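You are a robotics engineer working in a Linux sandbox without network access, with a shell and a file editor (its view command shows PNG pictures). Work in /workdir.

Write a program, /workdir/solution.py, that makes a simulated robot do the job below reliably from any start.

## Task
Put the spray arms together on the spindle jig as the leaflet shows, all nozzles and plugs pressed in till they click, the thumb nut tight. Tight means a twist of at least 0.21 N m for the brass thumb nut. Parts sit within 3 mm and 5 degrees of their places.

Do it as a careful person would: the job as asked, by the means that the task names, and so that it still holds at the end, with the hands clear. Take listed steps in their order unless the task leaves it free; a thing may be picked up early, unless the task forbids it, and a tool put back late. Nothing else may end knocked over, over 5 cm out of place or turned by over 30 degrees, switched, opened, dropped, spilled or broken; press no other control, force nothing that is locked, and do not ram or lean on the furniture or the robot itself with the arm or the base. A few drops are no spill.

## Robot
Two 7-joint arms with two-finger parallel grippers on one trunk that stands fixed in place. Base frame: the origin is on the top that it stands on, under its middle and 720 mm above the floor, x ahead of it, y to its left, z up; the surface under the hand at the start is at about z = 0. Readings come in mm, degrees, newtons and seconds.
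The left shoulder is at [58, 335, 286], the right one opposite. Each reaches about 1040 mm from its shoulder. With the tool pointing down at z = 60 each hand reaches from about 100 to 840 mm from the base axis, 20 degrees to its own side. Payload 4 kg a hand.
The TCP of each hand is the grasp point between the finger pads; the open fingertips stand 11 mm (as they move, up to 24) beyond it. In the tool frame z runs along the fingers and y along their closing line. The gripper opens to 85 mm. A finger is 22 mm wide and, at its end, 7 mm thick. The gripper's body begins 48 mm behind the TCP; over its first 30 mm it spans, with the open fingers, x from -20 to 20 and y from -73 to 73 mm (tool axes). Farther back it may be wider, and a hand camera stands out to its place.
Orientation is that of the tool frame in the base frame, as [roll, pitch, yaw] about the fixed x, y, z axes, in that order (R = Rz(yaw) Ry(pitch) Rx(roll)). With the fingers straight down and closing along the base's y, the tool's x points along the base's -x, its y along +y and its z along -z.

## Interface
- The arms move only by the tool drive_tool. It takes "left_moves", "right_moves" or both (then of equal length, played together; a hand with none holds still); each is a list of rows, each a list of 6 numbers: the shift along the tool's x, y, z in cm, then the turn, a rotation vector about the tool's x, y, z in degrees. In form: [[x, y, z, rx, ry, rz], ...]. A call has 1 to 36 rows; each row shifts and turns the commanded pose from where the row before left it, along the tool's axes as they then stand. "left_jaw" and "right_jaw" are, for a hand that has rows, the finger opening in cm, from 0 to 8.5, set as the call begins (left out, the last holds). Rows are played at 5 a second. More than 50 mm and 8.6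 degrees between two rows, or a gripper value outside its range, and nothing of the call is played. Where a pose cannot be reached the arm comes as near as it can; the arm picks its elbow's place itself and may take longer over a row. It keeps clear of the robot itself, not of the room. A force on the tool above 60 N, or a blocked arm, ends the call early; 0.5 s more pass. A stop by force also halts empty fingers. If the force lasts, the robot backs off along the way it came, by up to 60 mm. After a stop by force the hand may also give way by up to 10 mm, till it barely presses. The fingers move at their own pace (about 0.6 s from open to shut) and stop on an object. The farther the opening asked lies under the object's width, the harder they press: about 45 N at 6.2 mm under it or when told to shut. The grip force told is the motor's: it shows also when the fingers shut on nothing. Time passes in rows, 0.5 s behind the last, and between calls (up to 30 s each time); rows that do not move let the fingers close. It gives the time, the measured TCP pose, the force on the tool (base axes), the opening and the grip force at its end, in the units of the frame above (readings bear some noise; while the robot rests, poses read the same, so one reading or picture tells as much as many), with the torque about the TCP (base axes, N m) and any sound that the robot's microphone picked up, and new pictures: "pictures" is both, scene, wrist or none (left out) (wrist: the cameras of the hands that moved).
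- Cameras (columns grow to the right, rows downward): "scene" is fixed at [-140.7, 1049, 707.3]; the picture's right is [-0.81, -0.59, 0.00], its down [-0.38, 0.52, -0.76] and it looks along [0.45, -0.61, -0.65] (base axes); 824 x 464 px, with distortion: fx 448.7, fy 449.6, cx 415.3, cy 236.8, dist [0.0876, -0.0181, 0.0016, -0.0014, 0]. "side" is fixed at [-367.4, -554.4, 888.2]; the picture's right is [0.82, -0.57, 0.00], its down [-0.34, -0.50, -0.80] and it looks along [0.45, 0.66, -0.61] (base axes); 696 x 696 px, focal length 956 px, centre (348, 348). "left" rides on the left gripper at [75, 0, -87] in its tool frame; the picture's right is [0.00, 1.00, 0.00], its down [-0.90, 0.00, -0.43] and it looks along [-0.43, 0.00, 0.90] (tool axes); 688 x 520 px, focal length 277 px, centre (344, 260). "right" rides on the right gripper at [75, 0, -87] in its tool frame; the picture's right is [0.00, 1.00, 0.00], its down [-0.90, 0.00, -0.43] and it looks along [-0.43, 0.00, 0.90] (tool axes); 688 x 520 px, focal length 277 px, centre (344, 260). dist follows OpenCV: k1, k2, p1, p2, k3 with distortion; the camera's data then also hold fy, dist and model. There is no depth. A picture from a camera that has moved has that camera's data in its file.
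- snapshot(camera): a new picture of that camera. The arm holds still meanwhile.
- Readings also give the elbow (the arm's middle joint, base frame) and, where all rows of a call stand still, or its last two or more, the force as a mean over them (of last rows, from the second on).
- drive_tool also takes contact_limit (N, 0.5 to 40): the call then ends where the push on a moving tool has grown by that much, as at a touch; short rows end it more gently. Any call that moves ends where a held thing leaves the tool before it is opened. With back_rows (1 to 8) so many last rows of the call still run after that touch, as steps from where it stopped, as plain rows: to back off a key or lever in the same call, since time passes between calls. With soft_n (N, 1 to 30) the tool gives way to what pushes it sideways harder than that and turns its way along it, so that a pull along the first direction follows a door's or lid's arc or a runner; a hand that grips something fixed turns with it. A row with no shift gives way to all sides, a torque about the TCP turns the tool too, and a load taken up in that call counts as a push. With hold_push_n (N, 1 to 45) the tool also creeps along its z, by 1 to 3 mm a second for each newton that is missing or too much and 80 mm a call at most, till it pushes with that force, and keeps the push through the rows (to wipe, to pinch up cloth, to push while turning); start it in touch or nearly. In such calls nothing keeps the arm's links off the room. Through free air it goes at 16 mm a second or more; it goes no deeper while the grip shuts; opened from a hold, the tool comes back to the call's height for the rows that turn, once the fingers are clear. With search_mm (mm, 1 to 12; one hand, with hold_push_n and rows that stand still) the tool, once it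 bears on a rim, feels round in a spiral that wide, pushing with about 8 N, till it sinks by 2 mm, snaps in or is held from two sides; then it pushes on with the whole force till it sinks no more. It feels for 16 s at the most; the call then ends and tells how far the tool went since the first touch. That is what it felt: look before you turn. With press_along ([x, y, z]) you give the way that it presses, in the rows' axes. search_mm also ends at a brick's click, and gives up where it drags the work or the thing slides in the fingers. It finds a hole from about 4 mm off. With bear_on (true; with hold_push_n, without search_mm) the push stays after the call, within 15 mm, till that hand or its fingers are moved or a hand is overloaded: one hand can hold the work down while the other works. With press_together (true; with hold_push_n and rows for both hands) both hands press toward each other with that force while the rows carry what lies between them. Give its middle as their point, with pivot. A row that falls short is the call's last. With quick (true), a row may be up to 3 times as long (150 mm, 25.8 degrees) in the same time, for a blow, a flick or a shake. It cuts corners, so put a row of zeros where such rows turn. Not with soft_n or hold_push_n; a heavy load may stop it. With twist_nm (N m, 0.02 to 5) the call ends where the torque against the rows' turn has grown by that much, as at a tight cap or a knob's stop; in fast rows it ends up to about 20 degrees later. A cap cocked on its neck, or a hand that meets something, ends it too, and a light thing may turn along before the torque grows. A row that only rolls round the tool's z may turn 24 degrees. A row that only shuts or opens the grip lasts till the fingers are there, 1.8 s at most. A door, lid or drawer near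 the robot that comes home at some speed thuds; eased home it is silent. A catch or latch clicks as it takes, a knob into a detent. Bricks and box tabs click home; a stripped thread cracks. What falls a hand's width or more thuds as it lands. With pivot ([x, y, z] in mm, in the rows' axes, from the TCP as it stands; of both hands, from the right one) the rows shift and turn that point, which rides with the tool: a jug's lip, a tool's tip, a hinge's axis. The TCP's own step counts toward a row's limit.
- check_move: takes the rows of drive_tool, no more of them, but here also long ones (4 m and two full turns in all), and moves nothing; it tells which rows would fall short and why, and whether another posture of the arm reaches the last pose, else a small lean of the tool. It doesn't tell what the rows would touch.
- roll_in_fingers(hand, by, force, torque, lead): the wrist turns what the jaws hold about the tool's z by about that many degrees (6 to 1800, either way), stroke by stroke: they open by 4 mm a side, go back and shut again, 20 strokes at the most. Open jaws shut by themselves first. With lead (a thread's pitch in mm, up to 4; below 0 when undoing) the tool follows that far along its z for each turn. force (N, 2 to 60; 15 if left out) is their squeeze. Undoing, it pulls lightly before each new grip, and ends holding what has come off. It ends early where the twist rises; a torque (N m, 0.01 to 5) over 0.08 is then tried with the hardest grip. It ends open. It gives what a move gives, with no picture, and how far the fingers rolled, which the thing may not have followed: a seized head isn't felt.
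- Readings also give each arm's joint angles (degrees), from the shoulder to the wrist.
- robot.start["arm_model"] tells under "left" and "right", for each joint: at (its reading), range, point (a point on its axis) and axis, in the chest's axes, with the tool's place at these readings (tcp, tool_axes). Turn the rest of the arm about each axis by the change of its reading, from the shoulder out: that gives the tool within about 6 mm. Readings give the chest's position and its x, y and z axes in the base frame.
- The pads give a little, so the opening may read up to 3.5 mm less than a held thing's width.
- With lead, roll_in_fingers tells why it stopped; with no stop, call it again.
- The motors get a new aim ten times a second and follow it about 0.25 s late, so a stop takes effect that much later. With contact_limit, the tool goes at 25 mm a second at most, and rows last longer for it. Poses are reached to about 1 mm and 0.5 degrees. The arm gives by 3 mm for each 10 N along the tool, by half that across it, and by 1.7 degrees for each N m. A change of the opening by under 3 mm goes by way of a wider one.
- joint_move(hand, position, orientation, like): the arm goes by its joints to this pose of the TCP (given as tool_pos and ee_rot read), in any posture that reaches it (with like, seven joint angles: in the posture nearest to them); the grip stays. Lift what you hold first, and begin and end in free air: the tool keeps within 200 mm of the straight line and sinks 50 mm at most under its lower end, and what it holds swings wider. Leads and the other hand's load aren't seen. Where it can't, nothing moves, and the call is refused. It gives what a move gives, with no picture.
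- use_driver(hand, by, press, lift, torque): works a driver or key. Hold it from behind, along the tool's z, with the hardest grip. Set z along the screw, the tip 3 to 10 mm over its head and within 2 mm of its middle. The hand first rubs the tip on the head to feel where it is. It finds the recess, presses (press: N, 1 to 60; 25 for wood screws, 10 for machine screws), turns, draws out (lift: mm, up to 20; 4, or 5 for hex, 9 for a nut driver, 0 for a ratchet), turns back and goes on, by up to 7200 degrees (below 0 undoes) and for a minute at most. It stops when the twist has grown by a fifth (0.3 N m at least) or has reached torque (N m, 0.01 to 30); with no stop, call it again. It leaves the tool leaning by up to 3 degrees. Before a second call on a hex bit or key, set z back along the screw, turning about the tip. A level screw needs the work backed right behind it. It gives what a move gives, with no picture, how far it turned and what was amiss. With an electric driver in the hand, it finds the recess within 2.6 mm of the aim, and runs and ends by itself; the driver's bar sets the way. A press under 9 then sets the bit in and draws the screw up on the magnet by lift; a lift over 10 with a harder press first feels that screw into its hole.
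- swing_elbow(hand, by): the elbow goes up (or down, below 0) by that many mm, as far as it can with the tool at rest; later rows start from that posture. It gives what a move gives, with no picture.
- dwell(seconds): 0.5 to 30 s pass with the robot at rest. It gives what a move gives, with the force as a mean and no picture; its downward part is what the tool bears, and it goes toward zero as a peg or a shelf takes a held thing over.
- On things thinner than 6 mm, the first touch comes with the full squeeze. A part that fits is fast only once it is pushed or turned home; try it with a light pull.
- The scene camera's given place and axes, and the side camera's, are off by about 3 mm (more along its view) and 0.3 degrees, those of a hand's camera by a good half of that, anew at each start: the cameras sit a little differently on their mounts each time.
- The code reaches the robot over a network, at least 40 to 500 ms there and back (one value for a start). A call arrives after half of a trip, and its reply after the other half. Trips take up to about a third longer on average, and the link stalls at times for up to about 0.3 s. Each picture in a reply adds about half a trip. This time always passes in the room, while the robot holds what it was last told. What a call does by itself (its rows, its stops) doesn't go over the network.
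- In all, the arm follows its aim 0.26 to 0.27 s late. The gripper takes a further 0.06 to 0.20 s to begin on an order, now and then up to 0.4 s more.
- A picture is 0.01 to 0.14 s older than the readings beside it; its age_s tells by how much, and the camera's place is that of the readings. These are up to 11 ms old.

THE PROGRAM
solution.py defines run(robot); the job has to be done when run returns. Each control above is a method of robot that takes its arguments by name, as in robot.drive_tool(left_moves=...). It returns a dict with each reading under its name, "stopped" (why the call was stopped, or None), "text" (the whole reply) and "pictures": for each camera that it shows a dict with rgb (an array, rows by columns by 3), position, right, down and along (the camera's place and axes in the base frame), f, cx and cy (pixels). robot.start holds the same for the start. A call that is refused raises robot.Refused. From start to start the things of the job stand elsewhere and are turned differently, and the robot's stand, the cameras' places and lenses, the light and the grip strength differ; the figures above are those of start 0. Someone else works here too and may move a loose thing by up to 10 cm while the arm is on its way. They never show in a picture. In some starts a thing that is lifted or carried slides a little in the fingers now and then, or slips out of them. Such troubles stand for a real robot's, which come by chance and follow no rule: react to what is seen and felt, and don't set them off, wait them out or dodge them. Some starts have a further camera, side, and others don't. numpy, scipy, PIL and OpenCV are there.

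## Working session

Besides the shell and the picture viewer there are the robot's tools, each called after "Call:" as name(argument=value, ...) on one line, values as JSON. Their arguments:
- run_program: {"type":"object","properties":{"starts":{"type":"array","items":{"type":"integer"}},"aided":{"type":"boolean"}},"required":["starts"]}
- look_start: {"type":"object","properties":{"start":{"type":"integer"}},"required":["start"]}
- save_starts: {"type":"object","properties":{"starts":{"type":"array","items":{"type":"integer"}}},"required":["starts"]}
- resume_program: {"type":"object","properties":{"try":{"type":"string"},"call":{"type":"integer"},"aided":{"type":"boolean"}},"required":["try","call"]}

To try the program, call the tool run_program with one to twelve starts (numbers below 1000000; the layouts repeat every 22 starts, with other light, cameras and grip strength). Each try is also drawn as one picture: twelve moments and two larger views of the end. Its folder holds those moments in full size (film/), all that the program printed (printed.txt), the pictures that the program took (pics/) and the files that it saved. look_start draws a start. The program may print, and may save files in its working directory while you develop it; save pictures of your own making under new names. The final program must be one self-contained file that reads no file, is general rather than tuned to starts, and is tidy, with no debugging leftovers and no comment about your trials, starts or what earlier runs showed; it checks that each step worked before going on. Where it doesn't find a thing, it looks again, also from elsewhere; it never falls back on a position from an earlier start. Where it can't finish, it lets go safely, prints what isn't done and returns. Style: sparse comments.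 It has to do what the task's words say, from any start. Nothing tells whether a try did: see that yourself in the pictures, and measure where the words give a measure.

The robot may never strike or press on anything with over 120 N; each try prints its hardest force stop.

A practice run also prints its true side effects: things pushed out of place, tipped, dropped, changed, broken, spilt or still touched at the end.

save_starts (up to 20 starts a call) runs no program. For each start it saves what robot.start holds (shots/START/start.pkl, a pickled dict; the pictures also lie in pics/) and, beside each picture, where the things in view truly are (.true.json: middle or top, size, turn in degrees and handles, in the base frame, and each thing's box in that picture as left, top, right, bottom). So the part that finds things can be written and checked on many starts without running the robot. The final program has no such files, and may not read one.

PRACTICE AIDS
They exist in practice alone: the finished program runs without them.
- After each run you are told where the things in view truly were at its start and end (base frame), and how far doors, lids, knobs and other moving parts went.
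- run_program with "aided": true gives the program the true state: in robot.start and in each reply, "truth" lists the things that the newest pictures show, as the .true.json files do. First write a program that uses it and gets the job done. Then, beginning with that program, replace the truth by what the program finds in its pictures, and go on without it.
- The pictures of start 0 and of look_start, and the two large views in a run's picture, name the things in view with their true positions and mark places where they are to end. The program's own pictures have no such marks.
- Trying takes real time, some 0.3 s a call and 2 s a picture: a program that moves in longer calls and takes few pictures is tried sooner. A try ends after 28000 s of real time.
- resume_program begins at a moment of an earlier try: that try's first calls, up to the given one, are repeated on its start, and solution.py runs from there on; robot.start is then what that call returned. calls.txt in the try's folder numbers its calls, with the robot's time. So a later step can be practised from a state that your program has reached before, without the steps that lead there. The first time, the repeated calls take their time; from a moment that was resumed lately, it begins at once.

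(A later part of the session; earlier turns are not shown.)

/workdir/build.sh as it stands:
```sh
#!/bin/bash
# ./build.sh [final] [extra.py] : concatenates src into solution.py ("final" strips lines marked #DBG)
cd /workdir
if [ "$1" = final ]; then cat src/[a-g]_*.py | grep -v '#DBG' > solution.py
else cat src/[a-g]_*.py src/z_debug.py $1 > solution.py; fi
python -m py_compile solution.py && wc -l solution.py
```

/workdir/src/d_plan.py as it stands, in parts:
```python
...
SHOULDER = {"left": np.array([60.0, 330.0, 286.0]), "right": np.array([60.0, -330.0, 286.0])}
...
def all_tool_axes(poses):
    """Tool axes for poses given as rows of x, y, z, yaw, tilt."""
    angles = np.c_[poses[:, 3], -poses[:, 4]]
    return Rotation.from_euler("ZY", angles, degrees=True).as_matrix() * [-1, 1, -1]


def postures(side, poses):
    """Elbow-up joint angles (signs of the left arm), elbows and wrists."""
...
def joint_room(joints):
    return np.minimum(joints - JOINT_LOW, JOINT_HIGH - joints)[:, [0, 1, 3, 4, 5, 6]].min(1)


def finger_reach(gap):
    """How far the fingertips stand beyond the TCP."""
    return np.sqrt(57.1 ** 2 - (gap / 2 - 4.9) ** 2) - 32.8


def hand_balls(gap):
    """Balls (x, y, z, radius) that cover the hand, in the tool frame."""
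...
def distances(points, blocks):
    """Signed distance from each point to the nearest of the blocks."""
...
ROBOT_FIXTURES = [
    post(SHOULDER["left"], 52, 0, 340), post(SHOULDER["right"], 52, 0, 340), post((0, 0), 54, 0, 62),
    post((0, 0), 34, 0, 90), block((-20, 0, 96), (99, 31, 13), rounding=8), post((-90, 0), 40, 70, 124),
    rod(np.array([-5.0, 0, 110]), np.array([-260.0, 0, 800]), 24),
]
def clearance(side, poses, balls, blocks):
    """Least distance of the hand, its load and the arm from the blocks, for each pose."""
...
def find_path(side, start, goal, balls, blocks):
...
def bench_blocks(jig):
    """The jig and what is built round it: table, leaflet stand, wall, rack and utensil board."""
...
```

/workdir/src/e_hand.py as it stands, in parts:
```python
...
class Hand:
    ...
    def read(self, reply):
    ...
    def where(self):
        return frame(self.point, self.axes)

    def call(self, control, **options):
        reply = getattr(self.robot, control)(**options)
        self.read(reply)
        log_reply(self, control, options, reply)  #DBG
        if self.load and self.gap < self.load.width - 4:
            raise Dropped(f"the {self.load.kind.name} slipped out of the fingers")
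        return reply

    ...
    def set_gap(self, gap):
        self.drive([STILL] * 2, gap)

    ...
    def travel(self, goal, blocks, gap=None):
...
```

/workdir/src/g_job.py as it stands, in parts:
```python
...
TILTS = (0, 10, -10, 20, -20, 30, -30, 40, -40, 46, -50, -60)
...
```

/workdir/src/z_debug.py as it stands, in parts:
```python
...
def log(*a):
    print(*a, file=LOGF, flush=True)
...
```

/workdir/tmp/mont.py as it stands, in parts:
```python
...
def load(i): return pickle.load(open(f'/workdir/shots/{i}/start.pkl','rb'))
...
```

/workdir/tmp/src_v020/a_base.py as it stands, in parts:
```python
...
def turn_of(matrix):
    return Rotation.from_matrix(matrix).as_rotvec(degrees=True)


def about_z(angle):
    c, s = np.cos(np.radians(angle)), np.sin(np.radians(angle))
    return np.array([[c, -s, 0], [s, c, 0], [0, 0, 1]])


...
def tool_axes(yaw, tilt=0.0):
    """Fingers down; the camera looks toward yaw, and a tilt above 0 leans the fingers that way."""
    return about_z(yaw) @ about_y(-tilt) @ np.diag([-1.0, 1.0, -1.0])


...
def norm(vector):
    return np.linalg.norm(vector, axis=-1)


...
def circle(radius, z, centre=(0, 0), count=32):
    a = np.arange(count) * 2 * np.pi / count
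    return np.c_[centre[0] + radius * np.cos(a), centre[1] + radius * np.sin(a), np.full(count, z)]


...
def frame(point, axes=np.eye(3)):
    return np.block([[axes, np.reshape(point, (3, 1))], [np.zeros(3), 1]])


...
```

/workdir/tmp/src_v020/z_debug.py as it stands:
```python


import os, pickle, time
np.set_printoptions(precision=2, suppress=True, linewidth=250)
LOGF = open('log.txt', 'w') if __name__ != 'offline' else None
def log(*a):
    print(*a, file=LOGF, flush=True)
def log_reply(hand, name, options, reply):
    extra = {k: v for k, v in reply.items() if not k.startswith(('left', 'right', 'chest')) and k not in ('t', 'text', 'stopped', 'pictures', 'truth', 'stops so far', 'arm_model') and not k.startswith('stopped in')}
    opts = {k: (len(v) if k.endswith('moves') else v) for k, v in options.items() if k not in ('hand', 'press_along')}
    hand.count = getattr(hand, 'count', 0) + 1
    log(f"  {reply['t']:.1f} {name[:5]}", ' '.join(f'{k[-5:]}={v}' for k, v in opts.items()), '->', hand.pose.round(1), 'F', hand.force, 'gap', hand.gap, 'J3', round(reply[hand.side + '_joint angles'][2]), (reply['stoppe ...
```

```bash
cd /workdir; head -40 runs/022_start4/calls.txt | cut -c1-150; grep -c "elbow off" runs/022_*/log.txt; grep -n "plan large" runs/022_start16/log.txt | head -12; sed -n "$(grep -n 'plan large' runs/022_start16/log.txt | head -1 | cut -d: -f1),+30p" runs/022_start16/log.txt | cut -c1-230
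```

```text
1 4.9 s drive_tool
2 8.0 s drive_tool
3 8.3 s snapshot
4 10.8 s drive_tool
5 10.9 s snapshot
6 14.2 s drive_tool
7 14.4 s snapshot
8 17.7 s drive_tool
9 17.9 s snapshot
10 24.4 s drive_tool
11 24.6 s snapshot
12 26.3 s drive_tool
13 26.5 s snapshot
14 28.6 s drive_tool
15 28.7 s snapshot
16 30.2 s drive_tool
17 30.4 s snapshot
18 33.6 s drive_tool
19 33.8 s snapshot
20 36.8 s drive_tool
21 39.1 s swing_elbow
22 39.3 s snapshot
23 41.9 s drive_tool
24 43.0 s swing_elbow
25 43.9 s drive_tool
26 44.9 s swing_elbow
27 45.9 s drive_tool
28 46.9 s swing_elbow
29 47.8 s drive_tool
30 48.8 s swing_elbow
31 50.5 s drive_tool
32 51.5 s swing_elbow
runs/022_start0/log.txt:2
runs/022_start10/log.txt:4
runs/022_start14/log.txt:8
runs/022_start15/log.txt:3
runs/022_start16/log.txt:16
runs/022_start17/log.txt:6
runs/022_start18/log.txt:4
runs/022_start19/log.txt:3
runs/022_start2/log.txt:4
runs/022_start20/log.txt:5
runs/022_start4/log.txt:6
runs/022_start7/log.txt:4
256:plan large end plug [153.16 623.77  -0.  ] room 7.0 [153.16 623.77  35.02 111.03   0.  ] stance 1 
280:plan large end plug [116.86 747.98  -0.  ] room 7.0 [116.86 747.98  35.02 128.39   0.  ] stance 1 
plan large end plug [153.16 623.77  -0.  ] room 7.0 [153.16 623.77  35.02 111.03   0.  ] stance 1 
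  310.8 drive moves=6 t_jaw=3.2 -> [ 153.8  623.    81.6 -249.1   -0.2] F [-0.3 -0.5 -0.2] gap 31.4 J3 -21  
  look
   confirm large end plug [-0.1 -0.1] [0.9  0.9  0.09 0.88]
  312.1 drive moves=3 -> [ 153.1  625.1   59.1 -249.9    0.3] F [0.  0.2 0.2] gap 31.8 J3 -18  
  look
   confirm large end plug [0.1  0.01] [0.77 0.77 0.17 0.76]
  313.7 drive moves=4 limit=4 -> [ 152.   623.8   40.  -247.8   -0.2] F [ 0.2  0.5 -0.5] gap 31.8 J3 -14  
  314.7 drive moves=2 limit=4 -> [ 153.   623.4   35.  -247.9   -0.2] F [-0.7 -0.6  0.4] gap 31.8 J3 -14  
  316.1 drive moves=2 t_jaw=0.9 -> [ 153.   623.4   35.1 -247.4   -0.1] F [ 0.  -0.5  0.2] gap 20.8 J3 -14  
   held [-0.26 -0.2   0.08]
  317.4 drive moves=4 -> [ 153.5  623.7   80.8 -247.9   -0.1] F [-0.1  0.1 -0.3] gap 20.8 J3 -21  
put large end plug [346.27 229.94  41.  ] room 7.0 [346.36 229.7   76.1  110.36   0.  ]
  321.7 drive moves=13 -> [ 346.   230.    97.5 -249.5    0.1] F [ 0.  -0.3  0.5] gap 20.8 J3 -29  
  look
   load large end plug [-1.12  0.14  1.97] perp 0.2 -7.1 [0.58 0.84]
  322.8 drive moves=2 -> [ 347.1  229.4   90.6 -249.5    0.2] F [-0.1  0.3  0.9] gap 20.8 J3 -28  
  324.9 drive moves=12 limit=3 -> [ 346.6  229.9   83.  -249.5    0.3] F [-1.7 -1.3  0.6] gap 20.8 J3 -27 stopped in row 7 (left hand): touch 
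  336.0 drive moves=4 ush_n=30 ch_mm=5 -> [ 346.   228.7   74.  -249.6    0.1] F [-1.1  1.1  1.9] gap 20.8 J3 -25 stopped in row 4 (left hand): it sank and bears again, or is held from two sides {'the left tool went since the firs
   seated [-0.21 -0.87 -2.1 ] True
  337.2 drive moves=2 t_jaw=3.0 -> [ 346.   228.7   73.9 -249.6    0.1] F [-0.2 -0.4 -0.2] gap 29.6 J3 -25  
  339.1 drive moves=3 -> [ 345.9  227.8  107.1 -249.6   -0. ] F [ 0.9  0.  -0.2] gap 29.6 J3 -30  
  look
   inspect large end plug [-0.43  0.23 -2.32] 0.8
plan large end plug [116.86 747.98  -0.  ] room 7.0 [116.86 747.98  35.02 128.39   0.  ] stance 1 
  344.3 drive moves=16 t_jaw=3.2 -> [ 117.9  748.5   82.6 -231.6   -0.1] F [-0.4 -0.4 -0.8] gap 31.2 J3 -21  
  look
   confirm large end plug [-0.01 -0.29] [0.86 0.86 0.17 0.88]
  346.4 drive moves=3 -> [ 116.2  748.2   60.  -236.4   -0.2] F [0.1 0.6 0.4] gap 31.2 J3 -21  
  look
   confirm large end plug [-0.19 -0.24] [0.82 0.82 0.16 0.81]
```

```bash
cd /workdir; cat tmp/j3.py; cat tmp/kin.py | head -50; python - <<'E'
import pickle
s=pickle.load(open('/workdir/shots/0/start.pkl','rb'))
print(s['arm_model']['left'])
E
```

```text
from vt import *
import re
R=[]
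for f in glob.glob('/workdir/runs/02[02]_*/log.txt'):
    prev=0
    for l in open(f):
        m=re.match(r'\s+[\d.]+ (drive|swing).*-> \[(.*?)\].* J3 (-?\d+)',l)
        if m:
            p=np.array([list(map(float,m[2].split()))]);j=int(m[3])
            if p[0,1]>-300: R.append((postures('left',p)[0][0,1],j,j-prev,m[1]=='swing'));prev=j
R=np.array(R)
for lo,hi in zip((-20,2,5,8,12,16,20,30,50),(2,5,8,12,16,20,30,50,120)):
    r=R[(R[:,0]>=lo)&(R[:,0]<hi)&(R[:,3]==0)]
    if len(r): print(lo,hi,len(r),np.percentile(np.abs(r[:,1]),[50,90,99,100]),np.percentile(np.abs(r[:,2]),[50,90,100]))
import sys; sys.path.insert(0,'/workdir/src')
from a_base import *
from u import *
np.set_printoptions(precision=1,suppress=True,linewidth=200)
d=load(0)
def fk(m,q):
    R=np.eye(3);t=np.zeros(3);pts=[];ax=[]
    for a0,p,a,qq in zip(m['at'],m['point'],m['axis'],q):
        p=np.array(p);a=np.array(a)/norm(np.array(a));pts.append(R@p+t+[0,0,285.9]);ax.append(R@a)
        r=turn(a*(qq-a0));t=t+R@(p-r@p);R=R@r
    return R@m['tcp']+t+[0,0,285.9],R@np.array(m['tool_axes']).T,np.array(pts),np.array(ax)
if __name__=='__main__':
  for h in ('left','right'):
    p,R,pts,ax=fk(d['arm_model'][h],np.zeros(7));print(h,p,R.tolist().__repr__()[:0],R,np.c_[pts,ax],sep='\n')
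  print(fk(d['arm_model']['left'],[1.2, 29.0, -45.9, 131.4, -77.5, -44.2, -128.6])[0],[493.8, 158.5, 160.0])
  print(fk(d['arm_model']['left'],[-43.4, 44.2, 18.0, 111.8, -34.0, 73.1, -4.3])[0],[299.5,460,89.7])
  P=d['pictures']
  print('pole base',onz(P['side'],340,628,0),'bracket', tri([(P['side'],272,585),(P['scene'],667,186)]),tri([(P['side'],338,560),(P['scene'],632,170)]), tri([(P['side'],395,527),(P['scene'],598,170)]))
{'at': [-26.06, 21.87, 18.8, 75.91, -6.92, 83.32, -135.58], 'range': [[-175.0, 175.0], [-126.0, 126.0], [-175.0, 175.0], [2.0, 145.0], [-175.0, 175.0], [-117.0, 117.0], [-175.0, 175.0]], 'point': [[60.0, 330.0, -128.3], [57.6, 334.8, 0.0], [125.2, 375.0, 195.3], [200.0, 404.8, 389.7], [352.2, 545.1, 364.8], [427.5, 618.6, 352.5], [427.6, 618.6, 185.1]], 'axis': [[0.0, 0.0, -1.0], [-0.4394, 0.8983, 0.0], [0.3346, 0.1637, 0.928], [-0.6846, 0.7189, 0.1201], [0.7095, 0.6951, -0.116], [-0.6998, 0.7144, 0.0004], [0.0, 0.0005, -1.0]], 'slides': [False, False, False, False, False, False, False], 'tcp': [427.6, 618.7, 43.0], 'tool_axes': [[-1.0, 0.0001, 0.0], [0.0001, 1.0, 0.0005], [0.0, 0.0005, -1.0]]}
```

```bash
cd /workdir; tail -50 runs/022_start16/log.txt | cut -c1-260; grep -h "elbow off" runs/022_*/log.txt | tr -d '\n' | cut -c1-2500
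```

```text
   confirm small end plug [-0.13 -0.71] [0.64 0.64]
  818.3 drive moves=3 -> [ 143.7  365.9   82.3 -102.8   45.8] F [-0.3  0.3  0.4] gap 29.1 J3 10  
  look
   confirm small end plug [ 0.04 -0.23] [0.63 0.64]
  819.6 drive moves=9 limit=4 -> [ 143.6  365.9   80.5 -102.8   45.8] F [-0.7 -0.2 -0.1] gap 29.1 J3 10  
  821.2 drive moves=16 limit=4 -> [ 143.6  366.    79.5 -102.7   45.8] F [-0.2 -0.1  0.8] gap 29.1 J3 10  
  822.2 drive moves=2 t_jaw=2.9 -> [ 143.6  366.    79.5 -102.7   45.7] F [-0.1  0.1 -0.4] gap 29.1 J3 10  
  822.9 drive moves=1 -> [ 143.5  366.    79.5 -102.7   45.8] F [ 0.1 -0.2  0.9] gap 29.1 J3 10  
  look
  829.0 drive moves=10 t_jaw=8.5 -> [ 169.4  453.6  213.3 -105.2   36.9] F [ 0.6  0.5 -0.2] gap 85.2 J3 15  
  look
  832.7 drive moves=14 t_jaw=8.5 -> [ 169.3  335.9  192.  -210.4   24.9] F [ 0.1  0.1 -0.4] gap 85.2 J3 -22  
  look
found small end plug [138.8 354.4   0. ] 0.7 1
TROUBLE the small end plug could not be gripped
plan small end plug [138.83 354.37   0.  ] room 1.0 [144.62 346.7   34.69 127.03  46.  ] stance 1 
  839.5 drive moves=12 t_jaw=2.9 -> [ 161.8  330.8   94.7 -230.    46.6] F [-0.6 -0.1 -0.1] gap 28.9 J3 -25  
  840.9 swing by=37.254724127388954 -> [ 161.8  330.8   94.9 -230.    46.5] F [ 0.8  0.3 -0.3] gap 28.9 J3 -9  
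   elbow off [18. 32. -1.]
  841.7 drive moves=1 t_jaw=2.9 -> [ 149.8  341.8   85.5 -232.    46. ] F [0.7 0.1 0.6] gap 28.9 J3 -8  
  look
   confirm small end plug [-0.95  1.78] [0.58 0.69]
  848.4 drive moves=10 t_jaw=8.5 -> [ 166.7  254.1  211.5 -254.8   36.9] F [ 0.2 -0.2  0.4] gap 85.5 J3 -23  
  look
  852.1 drive moves=14 t_jaw=8.5 -> [ 207.1  391.1  183.  -150.2   36.9] F [-0.6  0.3  1.9] gap 85.5 J3 16  
  look
found small end plug [138.6 355.5   0. ] 0.72 1
TROUBLE the small end plug was not where it had been seen
plan small end plug [138.59 355.53   0.  ] room 1.0 [139.68 365.08  34.69 263.49  46.  ] stance 1 
  859.3 drive moves=15 t_jaw=2.9 -> [151.7 379.8  92.  -99.4  44.6] F [-0.2  0.5  0.2] gap 29.2 J3 27  
  860.5 swing by=31.90965572330083 -> [151.8 380.2  91.9 -99.3  44.5] F [ 0.5  0.5 -0.6] gap 29.2 J3 18  
   elbow off [ 50. -27.  -5.]
  861.3 drive moves=1 t_jaw=2.9 -> [142.5 369.6  83.  -97.3  45.7] F [-0.2  0.5 -0.2] gap 29.2 J3 18  
  look
   confirm small end plug [ 0.32 -2.03] [0.66 0.66]
  862.3 drive moves=3 -> [142.3 369.4  82.1 -97.3  45.6] F [ 0.7  0.1 -0.3] gap 29.2 J3 18  
  look
   confirm small end plug [-0.06  0.28] [0.64 0.64]
  863.4 drive moves=9 limit=4 -> [142.4 369.3  81.  -97.3  45.6] F [-0.1 -0.6 -0.1] gap 29.2 J3 18  
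  864.2 drive moves=16 limit=4 -> [142.4 369.3  81.1 -97.3  45.6] F [ 0.3  0.5 -1.1] gap 29.2 J3 18  
  865.1 drive moves=2 t_jaw=2.9 -> [142.4 369.3  81.1 -97.3  45.6] F [0.4 0.  0.2] gap 29.2 J3 18  
  865.9 drive moves=1 -> [142.4 369.3  81.1 -97.3  45.6] F [-0.8 -0.1  0.7] gap 29.2 J3 18  
  look
  871.7 drive moves=11 t_jaw=8.5 -> [ 154.8  410.2  231.7 -105.1   24.7] F [-0.5 -0.4  0.5] gap 85.2 J3 21  
  look
  875.4 drive moves=14 t_jaw=8.5 -> [ 171.2  335.7  193.3 -210.2   25.1] F [0.8 0.1 0.5] gap 85.2 J3 -15  
  look
found small end plug [139.1 354.1   0. ] 0.7 1
TROUBLE the small end plug could not be gripped
  876.7 drive moves=1 -> [ 171.3  335.   231.4 -210.    24.4] F [-1.2  1.  -0.5] gap 85.2 J3 -15  
   elbow off [53. -0. -3.]   elbow off [47. 34. -8.]   elbow off [32. 17. -1.]   elbow off [ 41. -32.  -4.]   elbow off [ 52. -10. -10.]   elbow off [33. 39. -3.]   elbow off [ 48. -12.  -0.]   elbow off [38. -4. -5.]   elbow off [ 43. -33.  -8.]   elbow off [ 20. -35.  -2.]   elbow off [64. -4. -6.]   elbow off [11. 42. -2.]   elbow off [28. 42.  0.]   elbow off [-3. 62. -3.]   elbow off [ 46. -36.  -6.]   elbow off [30. 27. -1.]   elbow off [25. 31. -2.]   elbow off [61. 29. -9.]   elbow off [-26.  44.  -5.]   elbow off [27. 53. -9.]   elbow off [22.  8. -3.]   elbow off [ 16. -53.  -6.]   elbow off [-22. -17.  -1.]   elbow off [-38.  13.  -0.]   elbow off [-31.  12.  -2.]   elbow off [-40.  25.  -3.]   elbow off [29. 40. -4.]   elbow off [ 50. -28.  -4.]   elbow off [35. 37. -4.]   elbow off [ 48. -27.  -4.]   elbow off [ 24. -14.  -4.]   elbow off [18. 32. -1.]   elbow off [ 50. -27.  -5.]   elbow off [-6. 49. -4.]   elbow off [10.  4. -4.]   elbow off [ 48. -26.  -4.]   elbow off [ 27. -32.  -6.]   elbow off [11. 51. -2.]   elbow off [40. -0. -5.]   elbow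 off [74. 17. -7.]   elbow off [-53.  26.  -4.]   elbow off [30. 38. -4.]   elbow off [16. 94. -9.]   elbow off [42. 38. -5.]   elbow off [22. 33. -3.]   elbow off [-27. -57.  -7.]   elbow off [47. 12. -2.]   elbow off [ 18. -37.  -4.]   elbow off [-50.  30.  -7.]   elbow off [34. 40. -5.]   elbow off [20.  3.  1.]   elbow off [37.  8. -2.]   elbow off [ 37. -53.  -3.]   elbow off [ 10. -59.  -5.]   elbow off [17. 22. -1.]   elbow off [ 4. 42. -4.]   elbow off [190.  97. -79.]   elbow off [190.  97. -79.]   elbow off [190.  97. -79.]   elbow off [190.  97. -79.]   elbow off [189.  98. -79.]   elbow off [57. 27. -7.]   elbow off [35. 31. -4.]   elbow off [35. 37. -8.]   elbow off [22. 71. -8.]
```

```bash
cd /workdir; cat > tmp/x_cal.py <<'E'

def run(robot):
    import re
    hand = Hand(robot, 'left')
    q = np.array(robot.start['left_joint angles'], float)
    log('q', q, 'nominal', postures('left', hand.pose[None])[0][0])
    for k in range(8):
        nominal = postures('left', hand.pose[None])[0][0]
        change = nominal - q
        if np.abs(change).max() < 8: break
        like = q + change * min(1, 35 / np.abs(change).max())
        try:
            r = hand.call('joint_move', hand='left', position=hand.point.tolist(), orientation=Rotation.from_matrix(hand.axes).as_euler('xyz', degrees=True).tolist(), like=like.tolist())
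        except robot.Refused as e:
            log('refused', e); break
        q = np.array(r['left_joint angles'], float)
        log('like', like, '->', q, r['text'][:200])
    blocks = ROBOT_FIXTURES + bench_blocks(frame((345, 270, 0)))
    rng = np.random.default_rng(1)
    out = []
    for gap in (29, 43, 20):
        hand.travel(np.array([300, 400, 170, -170, 35.]), blocks, gap=gap)
        hand.set_gap(gap)
        n = 0
        while n < (260 if gap == 29 else 90):
            b, r = rng.uniform(-70, 100), rng.uniform(55, 150)
            pose = np.r_[SHOULDER['left'][:2] + r * about_z(b)[:2, 0], rng.choice([rng.uniform(20, 40), rng.uniform(20, 120)]), b + rng.uniform(0, 360), rng.choice(TILTS)]
            c = clearance('left', pose[None], hand_balls(gap), ROBOT_FIXTURES)[0]
            if not -4 < c < 14 or joint_room(postures('left', pose[None])[0])[0] < 0: continue
            away = pose + np.r_[70 * about_z(b)[:2, 0], 40, 0, 0]
            path = find_path('left', hand.pose, away, hand_balls(gap), ROBOT_FIXTURES)
            if path is None: continue
            poses = np.r_[path[1:-1][::2], [away, pose]]
            points, axes = np.r_[[hand.point], poses[:, :3]], np.r_[[hand.axes], all_tool_axes(poses)]
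            rows = [np.r_[axes[k].T @ (points[k + 1] - points[k]) / 10, turn_of(axes[k].T @ axes[k + 1])].tolist() for k in range(len(poses))]
            try:
                o = robot.check_move(left_moves=rows)
            except robot.Refused as e:
                log('refused', e); continue
            if n < 3: log(o.keys())
            out.append((gap, pose, c, len(rows), o['text']))
            log(gap, pose, round(c, 1), len(rows), o['text'][:200])
            n += 1
    pickle.dump(out, open('cal.pkl', 'wb'))
E
./build.sh tmp/x_cal.py
```

```text
1399 solution.py
```

Call:
resume_program(try="022_start4", call=25)

```text
start 4: the program ran to its end; ended at 189 s after 449 calls; force stops 0; side effects: none; picture: runs/023_start4/film.png
truly, at the start (base frame, mm): wash arm middle [364.0, 497.0, 9.0], turned 2.0 degrees; rinse arm middle [342.0, 56.0, 8.0], turned -2.0 degrees; bearing bush middle [435.0, 574.0, 6.0], turned -75.0 degrees; spacer sleeve middle [308.0, 687.0, 14.0], turned -162.0 degrees; thrust ring middle [134.0, 14.0, 5.0], turned 34.0 degrees; wash nozzle middle [46.0, 589.0, 12.0], turned -94.0 degrees; wash nozzle middle [519.0, 552.0, 12.0], turned 102.0 degrees; wash nozzle middle [81.0, 445.0, 12.0], turned -40.0 degrees; large end plug middle [125.0, 710.0, 12.0], turned -130.0 degrees; wash nozzle middle [174.0, 377.0, 12.0], turned -112.0 degrees; wash nozzle middle [429.0, 693.0, 12.0], turned -3.0 degrees; wash nozzle middle [505.0, 601.0, 12.0], turned -60.0 degrees; large end plug middle [576.0, 537.0, 12.0], turned -142.0 degrees; rinse nozzle middle [184.0, 75.0, 12.0], turned 79.0 degrees; small end plug middle [79.0, -54.0, 12.0], turned 27.0 degrees; small end plug middle [398.0, 4.0, 12.0],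 turned -165.0 degrees
truly, at the end (base frame, mm): wash arm middle [364.0, 497.0, 9.0], turned 2.0 degrees; rinse arm middle [342.0, 56.0, 8.0], turned -2.0 degrees; bearing bush middle [435.0, 574.0, 6.0], turned -75.0 degrees; spacer sleeve middle [308.0, 687.0, 14.0], turned -162.0 degrees; thrust ring middle [134.0, 14.0, 5.0], turned 34.0 degrees; wash nozzle middle [46.0, 589.0, 12.0], turned -94.0 degrees; wash nozzle middle [519.0, 552.0, 12.0], turned 102.0 degrees; wash nozzle middle [81.0, 445.0, 12.0], turned -40.0 degrees; large end plug middle [125.0, 710.0, 12.0], turned -130.0 degrees; wash nozzle middle [174.0, 377.0, 12.0], turned -112.0 degrees; wash nozzle middle [429.0, 693.0, 12.0], turned -3.0 degrees; wash nozzle middle [505.0, 601.0, 12.0], turned -60.0 degrees; large end plug middle [576.0, 537.0, 12.0], turned -142.0 degrees; rinse nozzle middle [184.0, 75.0, 12.0], turned 79.0 degrees; small end plug middle [79.0, -54.0, 12.0], turned 27.0 degrees; small end plug middle [398.0, 4.0, 12.0], turned -165.0 degrees
```

```bash
cd /workdir; head -30 runs/023_start4/log.txt | cut -c1-330
```

```text
q [175.5 -41.1  93.7  98.9  20.3  81.4 -86.7] nominal [ 47.75  16.67   0.    97.24 -15.96  80.55 -44.54]
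  48.4 joint ition=[223.5, 25.2, 272.8] ation=[179.9, 21.000000000000004, 1.3999999999999893] like=[140.5, -25.273131015672, 68.02968603354168, 98.44439044923185, 10.3665738391488, 81.16721149790683, -75.14890918306435] -> [ 223.9   25.1  272.7 -178.6   21. ] F [-0.4  0.   0.6] gap 85.4 J3 67  
like [140.5  -25.27  68.03  98.44  10.37  81.17 -75.15] -> [ 93.6  26.5  67.2  98.6 -33.1  92.  -20.7] t: 48.4
left_tool_pos: [223.9, 25.1, 272.7]
left_ee_rot: [-179.9, 21.0, 1.4]
left_ft_force: [-0.4, 0.0, 0.6]
left_wrist_torque: [0.05, 0.0, 0.02]
left_finger_gap: 85.4
left_grasp_force: 0.0
left_joint
  51.0 joint ition=[223.9, 25.1, 272.7] ation=[-179.9, 21.000000000000004, 1.400000000000002] like=[69.70732407032776, 21.412451031743814, 32.2, 97.85476289208104, -24.159602433014747, 86.05155178896379, -33.07373495715346] -> [ 223.6   25.4  272.8 -178.4   21. ] F [-0.6 -0.1  0.3] gap 85.4 J3 30  
like [ 69.71  21.41  32.2   97.85 -24.16  86.05 -33.07] -> [ 70.   17.7  29.6  97.9 -22.4  83.8 -36.1] t: 51.0
left_tool_pos: [223.6, 25.4, 272.8]
left_ee_rot: [-179.7, 21.0, 1.7]
left_ft_force: [-0.6, -0.1, 0.3]
left_wrist_torque: [-0.03, 0.01, 0.03]
left_finger_gap: 85.4
left_grasp_force: 0.1
left_jo
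  53.2 joint ition=[223.6, 25.4, 272.8] ation=[-179.69999999999996, 21.000000000000004, 1.7000000000000088] like=[47.68808205097591, 16.631425083410868, 0.0, 97.29209595557921, -15.98506751573898, 80.50984134999717, -44.62086124461775] -> [ 223.6   25.7  273.  -178.4   21.1] F [-0.3 -0.5  0.3] gap 85.4 J3 1  
like [ 47.69  16.63   0.    97.29 -15.99  80.51 -44.62] -> [ 48.7  16.8   1.4  97.  -16.1  81.1 -44.3] t: 53.2
left_tool_pos: [223.6, 25.7, 273.0]
left_ee_rot: [-179.6, 21.1, 1.7]
left_ft_force: [-0.3, -0.5, 0.3]
left_wrist_torque: [-0.02, 0.03, -0.04]
left_finger_gap: 85.4
left_grasp_force: 0.0
left_j
  56.0 drive moves=10 t_jaw=2.9 -> [ 300.4  402.1  169.2 -170.    34.8] F [-0.5  0.4  0.5] gap 29.4 J3 18  
  57.2 drive moves=2 t_jaw=2.9 -> [ 300.4  402.   169.2 -170.1   34.7] F [-0.8  0.1  0. ] gap 29.4 J3 18  
```

```bash
cd /workdir; sed -n 31,50p runs/023_start4/log.txt | cut -c1-330; cat > tmp/k1.py <<'E'
from vt import *
import re
D=pickle.load(open('/workdir/runs/023_start4/cal.pkl','rb'))
from collections import Counter
print(Counter(re.sub(r'[\d.]+','#',d[4])[:140] for d in D).most_common(12))
E
cd tmp; python k1.py
```

```text
dict_keys(['stopped', 'text', 'every row is in reach', 'pictures'])
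29 [143.83 303.22 115.96 148.76  46.  ] 9.1 5 every row is in reach
dict_keys(['stopped', 'text', 'every row is in reach', 'pictures'])
29 [163.1  315.58  35.5   96.31  46.  ] 12.8 8 every row is in reach
dict_keys(['stopped', 'text', 'every row is in reach', 'pictures'])
29 [130.21 263.17 102.83 103.31  40.  ] 13.0 8 every row is in reach
29 [ 52.86 407.12  27.74 297.8   40.  ] -3.5 9 every row is in reach
29 [ 99.93 404.57  88.79 295.29  40.  ] 0.4 9 left hand would fall short: row 9 (row 9: the arm would meet the robot's body; short by 9.0 mm and 0.0 degrees; no clear posture reaches the last pose from here)
29 [132.   364.63  49.77 237.14  40.  ] -3.6 5 left hand would fall short: row 5 (row 5: the arm would meet the robot's body; short by 14.0 mm and 0.0 degrees; no clear posture reaches the last pose from here)
29 [138.45 279.15  29.79 164.61  46.  ] 12.8 5 every row is in reach
29 [142.42 329.27  33.07 213.84  40.  ] -1.7 4 left hand would fall short: row 4 (row 4: the arm would meet the robot's body; short by 5.0 mm and 0.0 degrees; no clear posture reaches the last pose from here; it does with the tool turned by [13.0,
29 [140.9  346.28  90.59 224.28  46.  ] -2.2 4 left hand would fall short: row 4 (row 4: the arm would meet the robot's body; short by 12.0 mm and 0.0 degrees; no clear posture reaches the last pose from here)
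29 [ 80.65 408.48  29.27 225.65  46.  ] -2.9 5 every row is in reach
29 [146.94 318.97  34.9  201.91  46.  ] 3.6 4 every row is in reach
29 [119.8  401.87 118.59 189.9   40.  ] 8.7 4 every row is in reach
29 [149.36 349.59  36.46 228.33  40.  ] 7.1 4 every row is in reach
29 [134.79 301.84  29.46 218.34  46.  ] -3.6 4 left hand would fall short: row 4 (row 4: the arm would meet the robot's body; short by 10.0 mm and 0.0 degrees; no clear posture reaches the last pose from here)
29 [101.45 248.95  27.92 159.02  46.  ] 5.4 6 every row is in reach
29 [155.55 325.91  32.46 202.08  46.  ] 12.7 4 every row is in reach
29 [151.41 302.39  57.36 188.89  40.  ] 13.2 4 every row is in reach
[('every row is in reach', 330), ("left hand would fall short: row # (row #: the arm would meet the robot's body; short by # mm and # degrees; no clear posture reaches the las", 110)]
```

```bash
cd /workdir; cat > tmp/k1.py <<'E'
from vt import *
import re
D=pickle.load(open('/workdir/runs/023_start4/cal.pkl','rb'))
rows=[]
for gap,pose,c,n,t in D:
    m=re.search(r'short by ([\d.]+) mm',t)
    short=float(m[1]) if m else 0
    balls=hand_balls(gap)
    pts=pose[:3]+balls[:,:3]@tool_axes(*pose[3:]).T
    d=distances(pts,ROBOT_FIXTURES)-balls[:,3]
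    k=d.argmin()
    # direction of column in tool frame
    to=tool_axes(*pose[3:]).T@np.r_[(SHOULDER['left'][:2]-pose[:2]),0];to/=norm(to)
    rows.append((gap,c,short,pose[2],pose[4],*balls[k],pts[k,2],*to,norm((pose[:3]-SHOULDER['left'])[:2])))
R=np.array(rows)
for g in (20,29,43):
    r=R[R[:,0]==g]
    print('gap',g)
    for lo in range(-4,14,2):
        s=r[(r[:,1]>=lo)&(r[:,1]<lo+2)]
        print(lo,len(s),(s[:,2]>0).sum())
s=R[(R[:,2]>0)&(R[:,1]>1)]
print(s[np.argsort(-s[:,1])].round(1))
print()
s=R[(R[:,2]==0)&(R[:,1]<0)]
print(s[np.argsort(s[:,1])].round(1))
E
cd tmp; python k1.py
```

```text
gap 20
-4 11 9
-2 8 7
0 9 4
2 3 1
4 15 1
6 12 0
8 13 0
10 6 0
12 13 0
gap 29
-4 38 24
-2 26 13
0 23 13
2 26 13
4 17 2
6 21 0
8 39 2
10 29 0
12 41 0
gap 43
-4 9 6
-2 11 6
0 9 4
2 9 4
4 10 0
6 11 1
8 12 0
10 13 0
12 6 0
[[ 29.    8.1   4.   24.1  46.    0.  -38.5 -26.5  12.   42.5  -0.2  -1.    0.2  96.9]
 [ 29.    8.    4.   30.2  46.    0.   38.5 -26.5  12.   48.6  -0.2   0.9   0.2  95.9]
 [ 43.    6.    4.   69.   40.  -11.  -21.5  21.8   0.   59.3  -0.8  -0.2   0.6  80.9]
 [ 29.    5.    6.   37.4  46.  -11.   23.   23.5   0.   29.   -0.4   0.8   0.4  88.8]
 [ 29.    4.5   8.   85.1  46.  -11.   14.5  23.5   0.   76.7  -0.7   0.2   0.7  82.8]
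 [ 20.    4.2   6.  117.4  40.  -11.  -18.5  24.1   0.  106.1  -0.7  -0.5   0.6  86. ]
 [ 43.    4.    5.  100.5  40.  -11.   30.   21.8   0.   90.8  -0.4   0.8   0.4  93.5]
 [ 43.    3.9   4.   37.8  40.  -11.  -21.5  21.8   0.   28.2  -0.7  -0.2   0.6  80.4]
 [ 20.    3.8   7.   35.4  46.    0.  -34.  -25.9  12.   53.5  -0.3  -0.9   0.3  83.9]
 [ 43.    3.4   4.   37.   46.  -11.  -30.   21.8   0.   29.8  -0.4  -0.8   0.4  93.1]
 [ 29.    3.3   8.   40.2  40.  -11.  -23.   23.5   0.   29.3  -0.7  -0.5   0.6  86.7]
 [ 29.    3.1   5.   23.4  46.    0.  -38.5 -26.5  12.   41.8  -0.2  -1.    0.2  93.6]
 [ 29.    3.    5.   44.5  46.    0.  -38.5 -26.5  12.   62.9  -0.2  -1.    0.2  91.8]
 [ 29.    3.    6.   24.2  46.  -11.   23.   23.5   0.   15.8  -0.3   0.9   0.3  86. ]
 [ 29.    2.7  10.   47.6  46.  -11.   23.   23.5   0.   39.2  -0.3   0.9   0.3  84.6]
 [ 29.    2.7  11.   75.9  46.    0.   38.5 -26.5  12.   94.4  -0.3   0.9   0.3  86.5]
 [ 29.    2.7   8.   75.1  46.    0.  -38.5 -26.5  12.   93.6  -0.3  -0.9   0.3  86.6]
 [ 29.    2.7   4.   62.8  46.  -11.  -23.   23.5   0.   54.4  -0.5  -0.6   0.6  88.2]
 [ 29.    2.5   9.   58.1  46.  -11.  -23.   23.5   0.   49.7  -0.6  -0.4   0.7  84.9]
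 [ 43.    2.4   9.   49.6  46.  -11.   30.   21.8   0.   42.4  -0.4   0.8   0.4  92.2]
 [ 29.    2.4   8.   79.2  46.  -11.   23.   23.5   0.   70.7  -0.6   0.5   0.6  86.1]
 [ 29.    2.3   7.  107.3  46.  -11.  -14.5  23.5   0.   98.9  -0.7  -0.2   0.7  80.6]
 [ 29.    2.2   8.   39.7  46.  -11.   23.   23.5   0.   31.3  -0.5   0.8   0.5  87.6]
 [ 29.    2.1  10.   30.1  46.    0.   38.5 -26.5  12.   48.5  -0.1   1.    0.1  95.7]
 [ 29.    1.9   5.   34.9  40.  -11.  -14.5  23.5   0.   24.   -0.8  -0.1   0.6  76.5]
 [ 29.    1.8   5.   94.9  46.  -11.   14.5  23.5   0.   86.5  -0.7   0.1   0.7  78.5]
 [ 43.    1.7   8.   37.1  46.  -11.   30.   21.8   0.   29.9  -0.4   0.8   0.5  91.7]
 [ 29.    1.6   9.   87.2  46.  -11.  -23.   23.5   0.   78.8  -0.3  -0.9   0.3  84.6]
 [ 29.    1.4   9.   67.4  46.  -11.  -23.   23.5   0.   59.   -0.6  -0.5   0.6  85.4]
 [ 20.    1.4   8.   63.   40.  -11.  -10.   24.1   0.   51.6  -0.8  -0.1   0.6  77.6]
 [ 29.    1.4   7.   30.3  46.  -11.  -23.   23.5   0.   21.9  -0.3  -0.9   0.3  84.1]
 [ 29.    1.3   5.   94.9  46.  -11.   23.   23.5   0.   86.5  -0.4   0.8   0.4  86.2]
 [ 29.    1.3   7.   43.7  46.  -11.  -23.   23.5   0.   35.3  -0.4  -0.8   0.4  86.3]
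 [ 20.    1.1  10.   23.5  46.  -11.  -18.5  24.1   0.   14.6  -0.3  -0.9   0.3  79.6]]

[[  29.    -4.     0.    24.    46.   -11.    23.    23.5    0.    15.6   -0.6    0.4    0.6   79.1]
 [  29.    -3.9    0.    23.8   46.   -11.   -23.    23.5    0.    15.4   -0.4   -0.8    0.5   81.2]
 [  29.    -3.7    0.    22.1   40.   -11.    23.    23.5    0.    11.2   -0.7    0.5    0.6   79.5]
 [  43.    -3.5    0.    26.    40.   -11.    30.    21.8    0.    16.3   -0.5    0.7    0.5   85.3]
 [  29.    -3.5    0.    27.7   40.   -11.   -23.    23.5    0.    16.8   -0.7   -0.4    0.6   77.4]
 [  43.    -3.4    0.    24.6   40.   -11.   -30.    21.8    0.    15.    -0.6   -0.7    0.5   84.6]
 [  29.    -3.2    0.    22.4   46.   -11.   -23.    23.5    0.    14.    -0.5   -0.6    0.6   82.2]
 [  29.    -3.2    0.    28.5   46.   -11.   -23.    23.5    0.    20.1   -0.7   -0.4    0.7   78.1]
 [  29.    -2.9    0.    29.3   46.   -11.    23.    23.5    0.    20.9   -0.6    0.5    0.6   81.2]
 [  29.    -2.8    0.   112.3   46.     0.    38.5  -26.5   12.   130.7   -0.2    1.     0.2   86.4]
 [  29.    -2.7    0.    20.9   46.   -11.   -14.5   23.5    0.    12.5   -0.7   -0.2    0.7   75.9]
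 [  20.    -2.6    0.    20.1   40.   -11.    18.5   24.1    0.     8.7   -0.5    0.7    0.5  107.4]
 [  20.    -2.6    0.    23.8   40.   -11.    18.5   24.1    0.    12.4   -0.6    0.6    0.5   79.6]
 [  43.    -2.6    0.    28.4   46.   -11.    21.5   21.8    0.    21.1   -0.7    0.2    0.7   73.8]
 [  29.    -2.6    0.    33.6   40.   -11.    23.    23.5    0.    22.6   -0.7    0.3    0.6   76. ]
 [  29.    -2.1    0.    21.    46.     0.     0.  -260.    54.   201.7   -0.2    1.     0.2  128.7]
 [  29.    -2.1    0.    26.    40.   -11.   -23.    23.5    0.    15.1   -0.6   -0.6    0.5   82. ]
 [  29.    -2.1    0.    26.2   46.    -7.    55.6  -71.8   14.    81.1    0.     1.    -0.   139.2]
 [  29.    -2.     0.    49.2   40.   -11.    23.    23.5    0.    38.2   -0.7    0.4    0.6   79.7]
 [  29.    -1.9    0.    44.9   46.   -11.    23.    23.5    0.    36.5   -0.6    0.4    0.6   81.2]
 [  43.    -1.8    0.    37.4   40.   -11.    21.5   21.8    0.    27.8   -0.7    0.2    0.6   74.6]
 [  29.    -1.7    0.    22.5   40.   -11.   -23.    23.5    0.    11.6   -0.7   -0.2    0.6   76.1]
 [  29.    -1.6    0.    22.4   46.   -11.    14.5   23.5    0.    14.    -0.7    0.2    0.7   76. ]
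 [  43.    -1.3    0.    70.1   46.     0.    45.5  -28.2   12.    89.6   -0.2    1.     0.2   90.8]
 [  29.    -1.1    0.    30.5   40.   -11.   -14.5   23.5    0.    19.6   -0.8   -0.1    0.6   73.4]
 [  29.    -1.     0.    31.1   40.   -11.    23.    23.5    0.    20.2   -0.7    0.3    0.6   77.4]
 [  29.    -0.9    0.    26.6   46.   -11.    14.5   23.5    0.    18.2   -0.7    0.2    0.7   76.5]
 [  29.    -0.8    0.    27.1   40.   -11.    14.5   23.5    0.    16.2   -0.8    0.1    0.6   74.9]
 [  29.    -0.8    0.    34.8   46.   -11.   -23.    23.5    0.    26.4   -0.5   -0.7    0.5   84.6]
 [  43.    -0.8    0.    21.9   46.   -11.    30.    21.8    0.    14.7   -0.5    0.6    0.5   87.8]
 [  43.    -0.7    0.    25.9   46.   -11.   -21.5   21.8    0.    18.7   -0.7   -0.1    0.7   72. ]
 [  43.    -0.6    0.    27.9   46.   -11.    30.    21.8    0.    20.7   -0.5    0.7    0.5   88.3]
 [  29.    -0.5    0.    31.9   46.   -11.   -23.    23.5    0.    23.5   -0.5   -0.7    0.5   84.9]
 [  29.    -0.5    0.    27.3   40.   -11.   -23.    23.5    0.    16.3   -0.7   -0.3    0.6   78.2]
 [  20.    -0.4    0.    34.8   46.    58.    28.  -151.    32.    98.    -0.6    0.5    0.6  144.5]
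 [  29.    -0.4    0.    31.7   46.   -11.    23.    23.5    0.    23.3   -0.6    0.5    0.6   83.1]
 [  29.    -0.3    0.    47.1   46.    58.   -28.  -151.    32.   110.3   -0.4    0.8    0.4  134.8]
 [  29.    -0.     0.    23.5   46.   -11.   -23.    23.5    0.    15.1   -0.4   -0.8    0.4   84.5]]
```

```bash
cd /workdir; cat > tmp/k2.py <<'E'
from vt import *
import re
from scipy.optimize import least_squares
D=pickle.load(open('/workdir/runs/023_start4/cal.pkl','rb'))
G=np.array([d[0] for d in D]);P=np.array([d[1] for d in D]);S=np.array([float(m[1]) if (m:=re.search(r'short by ([\d.]+) mm',d[4])) else 0 for d in D])
A=all_tool_axes(P)
keep=[]
for g,p,a in zip(G,P,A):
    b=hand_balls(g);pts=p[:3]+b[:,:3]@a.T;d=distances(pts,ROBOT_FIXTURES[:1])-b[:,3];d2=distances(pts,ROBOT_FIXTURES[1:])-b[:,3]
    keep.append(b[d.argmin(),2]>-48 and d2.min()>15)
keep=np.array(keep);print(keep.sum(), 'others failing',[(G[k],P[k].round(),round(D[k][2],1),S[k]) for k in np.where(~keep&(S>0))[0]])
G,P,S,A=G[keep],P[keep],S[keep],A[keep]
def pen(x):
    z0,R1,y1,z1,R2,y2,z2=x
    out=[]
    for s in (-1,1):
        for R,y,z in ((R1,y1,z1),(R2,y2,z2)):
            q=np.c_[0*G,s*(G/2+y),finger_reach(G)-z]
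            w=P[:,:3]+np.einsum('nij,nj->ni',A,q)
            out.append(R-np.hypot(norm(w[:,:2]-[60,330]),np.maximum(z0-w[:,2],0)))
    return np.max(out,0)
def res(x):
    p=pen(x);return np.where(S>0,p-S,np.maximum(p-3.5,0))
for x0 in ([50,75,5,15,70,20,50],[30,80,0,20,80,15,40]):
    r=least_squares(res,x0,loss='soft_l1');print(r.x,np.std(r.fun[S>0]),np.abs(r.fun).max(),(np.abs(r.fun)>2).sum())
E
cd tmp; python k2.py
```

```text
425 others failing []
[39.47 68.82  3.41 -2.09 82.68 11.18 48.67] 3.2013286050331873 8.924730539700903 79
[39.47 68.82  3.41 -2.09 82.68 11.18 48.66] 3.2013366767318776 8.924753255899432 79
```

```bash
cd /workdir; cat >> tmp/k2.py <<'E'
def pen(x):
    z0,k=x[:2]
    out=[]
    for s in (-1,1):
        for R,xx,y,z in x[2:].reshape(-1,4):
            q=np.c_[0*G+xx,s*(G/2+y),finger_reach(G)-z]
            w=P[:,:3]+np.einsum('nij,nj->ni',A,q)
            out.append(R-np.hypot(norm(w[:,:2]-[60,330]),np.maximum(z0-w[:,2],0)))
    return np.max(out,0)
def res(x):
    p=pen(x)*x[1];return np.r_[np.where(S>0,p-S,np.maximum(p-3.5,0)),(x[1]-1.05)*10]
rng=np.random.default_rng(0);best=[]
for K in (2,3):
  for t in range(25):
    x0=np.r_[rng.uniform(20,70),1.1,np.c_[rng.uniform(60,85,K),rng.uniform(-12,3,K),rng.uniform(0,25,K),rng.uniform(0,55,K)].ravel()]
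    r=least_squares(res,x0,loss='soft_l1');best.append((r.cost,K,r.x,np.abs(r.fun).max()))
  for b in sorted([b for b in best if b[1]==K],key=first)[:3]: print(b)
E
cd tmp; python k2.py
```

```text
425 others failing []
[39.47 68.82  3.41 -2.09 82.68 11.18 48.67] 3.2013286050331873 8.924730539700903 79
[39.47 68.82  3.41 -2.09 82.68 11.18 48.66] 3.2013366767318776 8.924753255899432 79
(np.float64(289.892235969843), 2, array([ 55.86,   1.06,  59.42, -18.89,   7.4 ,   5.09,  80.33, -16.64,  11.56,  61.11]), np.float64(9.32380307707266))
(np.float64(289.8922359720482), 2, array([ 55.86,   1.06,  59.42, -18.89,   7.4 ,   5.09,  80.33, -16.64,  11.56,  61.11]), np.float64(9.323803958127115))
(np.float64(289.8922359779599), 2, array([ 55.86,   1.06,  59.42, -18.89,   7.4 ,   5.09,  80.33, -16.64,  11.55,  61.11]), np.float64(9.323793613786844))
(np.float64(278.77234873619193), 3, array([ 56.21,   1.04,  57.66, -20.46,   7.79,   3.72,  99.84,  -4.  ,  -2.51,  68.52,  80.46,  -0.71,   2.79,  27.94]), np.float64(9.3043992257095))
(np.float64(278.90820618233045), 3, array([ 55.67,   1.04,  57.85, -19.94,   7.72,   3.4 ,  67.01,  -6.87,  14.46,  24.12,  82.11, -16.16,  10.44,  63.14]), np.float64(9.391903720921947))
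(np.float64(279.0184577374417), 3, array([ 55.7 ,   1.03,  57.58, -20.22,   7.63,   3.11,  69.11,  -6.39,  11.37,  22.33,  78.47, -13.37,  13.35,  57.  ]), np.float64(9.291467930840929))
```

```bash
cd /workdir; cat > tmp/k3.py <<'E'
from vt import *
import re
from scipy.optimize import minimize
D=pickle.load(open('/workdir/runs/023_start4/cal.pkl','rb'))
G=np.array([d[0] for d in D]);P=np.array([d[1] for d in D]);S=np.array([float(m[1]) if (m:=re.search(r'short by ([\d.]+) mm',d[4])) else 0 for d in D])
A=all_tool_axes(P)
B=np.array([hand_balls(g) for g in G])
def clear(x):
    z0,R,y,z,r,xx=x
    k=np.c_[G/2+y,finger_reach(G)-z];e=np.c_[52+.125*G,-66-.2*G]
    ex=np.array([np.c_[0*G+sx*xx,s*(k+t*(e-k))[:,0],(k+t*(e-k))[:,1],0*G+r] for s in(-1,1) for t in (0,.3,.6) for sx in (-1,1)]).transpose(1,0,2)
    b=np.concatenate([B,ex],1)
    w=P[:,None,:3]+np.einsum('nij,nkj->nki',A,b[...,:3])
    return (np.hypot(norm(w[...,:2]-[60,330]),np.maximum(z0-w[...,2],0))-R-b[...,3]).min(1)
y=np.where(S>0,1,-1)
f=lambda x:np.log1p(np.exp(y*clear(x)/0.7)).sum()
for x0 in ([46,55,24,50,12,3],[60,55,20,45,14,7]):
    r=minimize(f,x0,method='Nelder-Mead',options=dict(maxiter=1500));c=clear(r.x);print(r.x,r.fun,(y*c>0).sum(),np.sort(y*c)[-12:])
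print(np.c_[c,S][S>0][np.argsort(c[S>0])].T.round(1))
E
cd tmp; python k3.py
```

```text
[42.95 54.43  7.64 43.42 20.13  3.95] 129.3135922039105 41 [2.49 2.57 2.73 3.35 3.58 3.88 4.22 4.22 4.6  4.62 4.72 6.2 ]
[42.96 54.34 10.27 44.19 16.25 10.36] 129.13042319946769 43 [2.57 2.65 2.82 3.43 3.66 3.79 3.84 4.14 4.52 4.67 4.99 6.28]
[[-9.4 -9.  -8.7 -7.4 -6.9 -6.9 -6.8 -6.7 -6.5 -6.4 -6.3 -6.1 -6.1 -6.  -5.8 -5.8 -5.8 -5.6 -5.6 -5.5 -5.4 -5.4 -5.4 -5.1 -5.1 -5.1 -5.1 -5.  -5.  -4.9 -4.9 -4.8 -4.6 -4.6 -4.5 -4.4 -4.4 -4.2 -4.1
  -4.1 -4.1 -4.  -4.  -4.  -3.9 -3.8 -3.8 -3.7 -3.6 -3.4 -3.4 -3.4 -3.3 -3.1 -3.  -2.9 -2.9 -2.7 -2.7 -2.6 -2.5 -2.5 -2.3 -2.3 -2.2 -2.  -2.  -2.  -1.9 -1.9 -1.8 -1.7 -1.7 -1.6 -1.4 -1.1 -1.  -1.
  -1.  -1.  -0.9 -0.8 -0.5 -0.5 -0.4 -0.2 -0.1 -0.1 -0.1  0.   0.1  0.1  0.1  0.2  0.3  0.3  0.9  1.1  1.3  1.7  1.8  2.2  2.6  2.7  2.8  3.4  3.7  3.8  4.5  4.7]
 [19.  10.  11.  14.  15.  13.   8.   4.  14.  17.  17.  10.  15.  14.  13.  14.  14.   6.  12.  11.   5.  12.  15.   4.  14.  13.  12.  10.  10.  15.  16.  15.  16.  12.  14.  14.  13.  18.   7.
   5.  12.   9.  16.   5.   4.   4.  11.  14.  10.  10.  10.   6.   5.  10.  13.  12.  12.  10.  13.  11.   5.   9.  12.  11.   7.   9.  14.  11.  14.   8.  10.   9.   5.   6.   9.   4.   6.   5.
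   7.   8.   9.  11.   7.   5.   5.   5.   6.   7.   6.   8.   9.   9.   5.   9.  13.   4.   8.   8.   5.   5.   6.   8.   4.   8.   5.   4.   4.   6.   4.   4. ]]
```

```bash
cd /workdir; cat > tmp/k4.py <<'E'
exec(open('k3.py').read().split('y=np.where')[0])
w=P[:,None,:3]+np.einsum('nij,nkj->nki',A,B[...,:3])
d=norm(w[...,:2]-[60,330])-B[...,3];k=d.argmin(1);n=np.arange(len(k))
q=w[n,k];r=d[n,k];b=np.degrees(np.arctan2(q[:,1]-330,q[:,0]-60))
im=np.full((900,1300,3),255,np.uint8)
for bb,rr,s,z,bz in zip(b,r,S,q[:,2],B[n,k,2]):
    col=(255,0,0) if s else (0,0,255)
    f=-1 if bz>10 else 1
    cv2.circle(im,(int((bb+90)*6),int(420-(rr-46)*20)),4,col,f)
    cv2.circle(im,(int(z*8),int(880-(rr-46)*20)),4,col,f)
for a in range(-90,120,15): cv2.putText(im,str(a),((a+90)*6,440),0,.4,(0,0,0))
for a in range(0,160,10): cv2.putText(im,str(a),(a*8,895),0,.4,(0,0,0))
for rr in range(48,67,2):
    for y0 in (420,880): cv2.putText(im,str(rr),(0,y0-(rr-46)*20),0,.4,(0,0,0))
cv2.imwrite('a.png',im[...,::-1])
E
cd tmp; python k4.py
```

```text
(no output)
```

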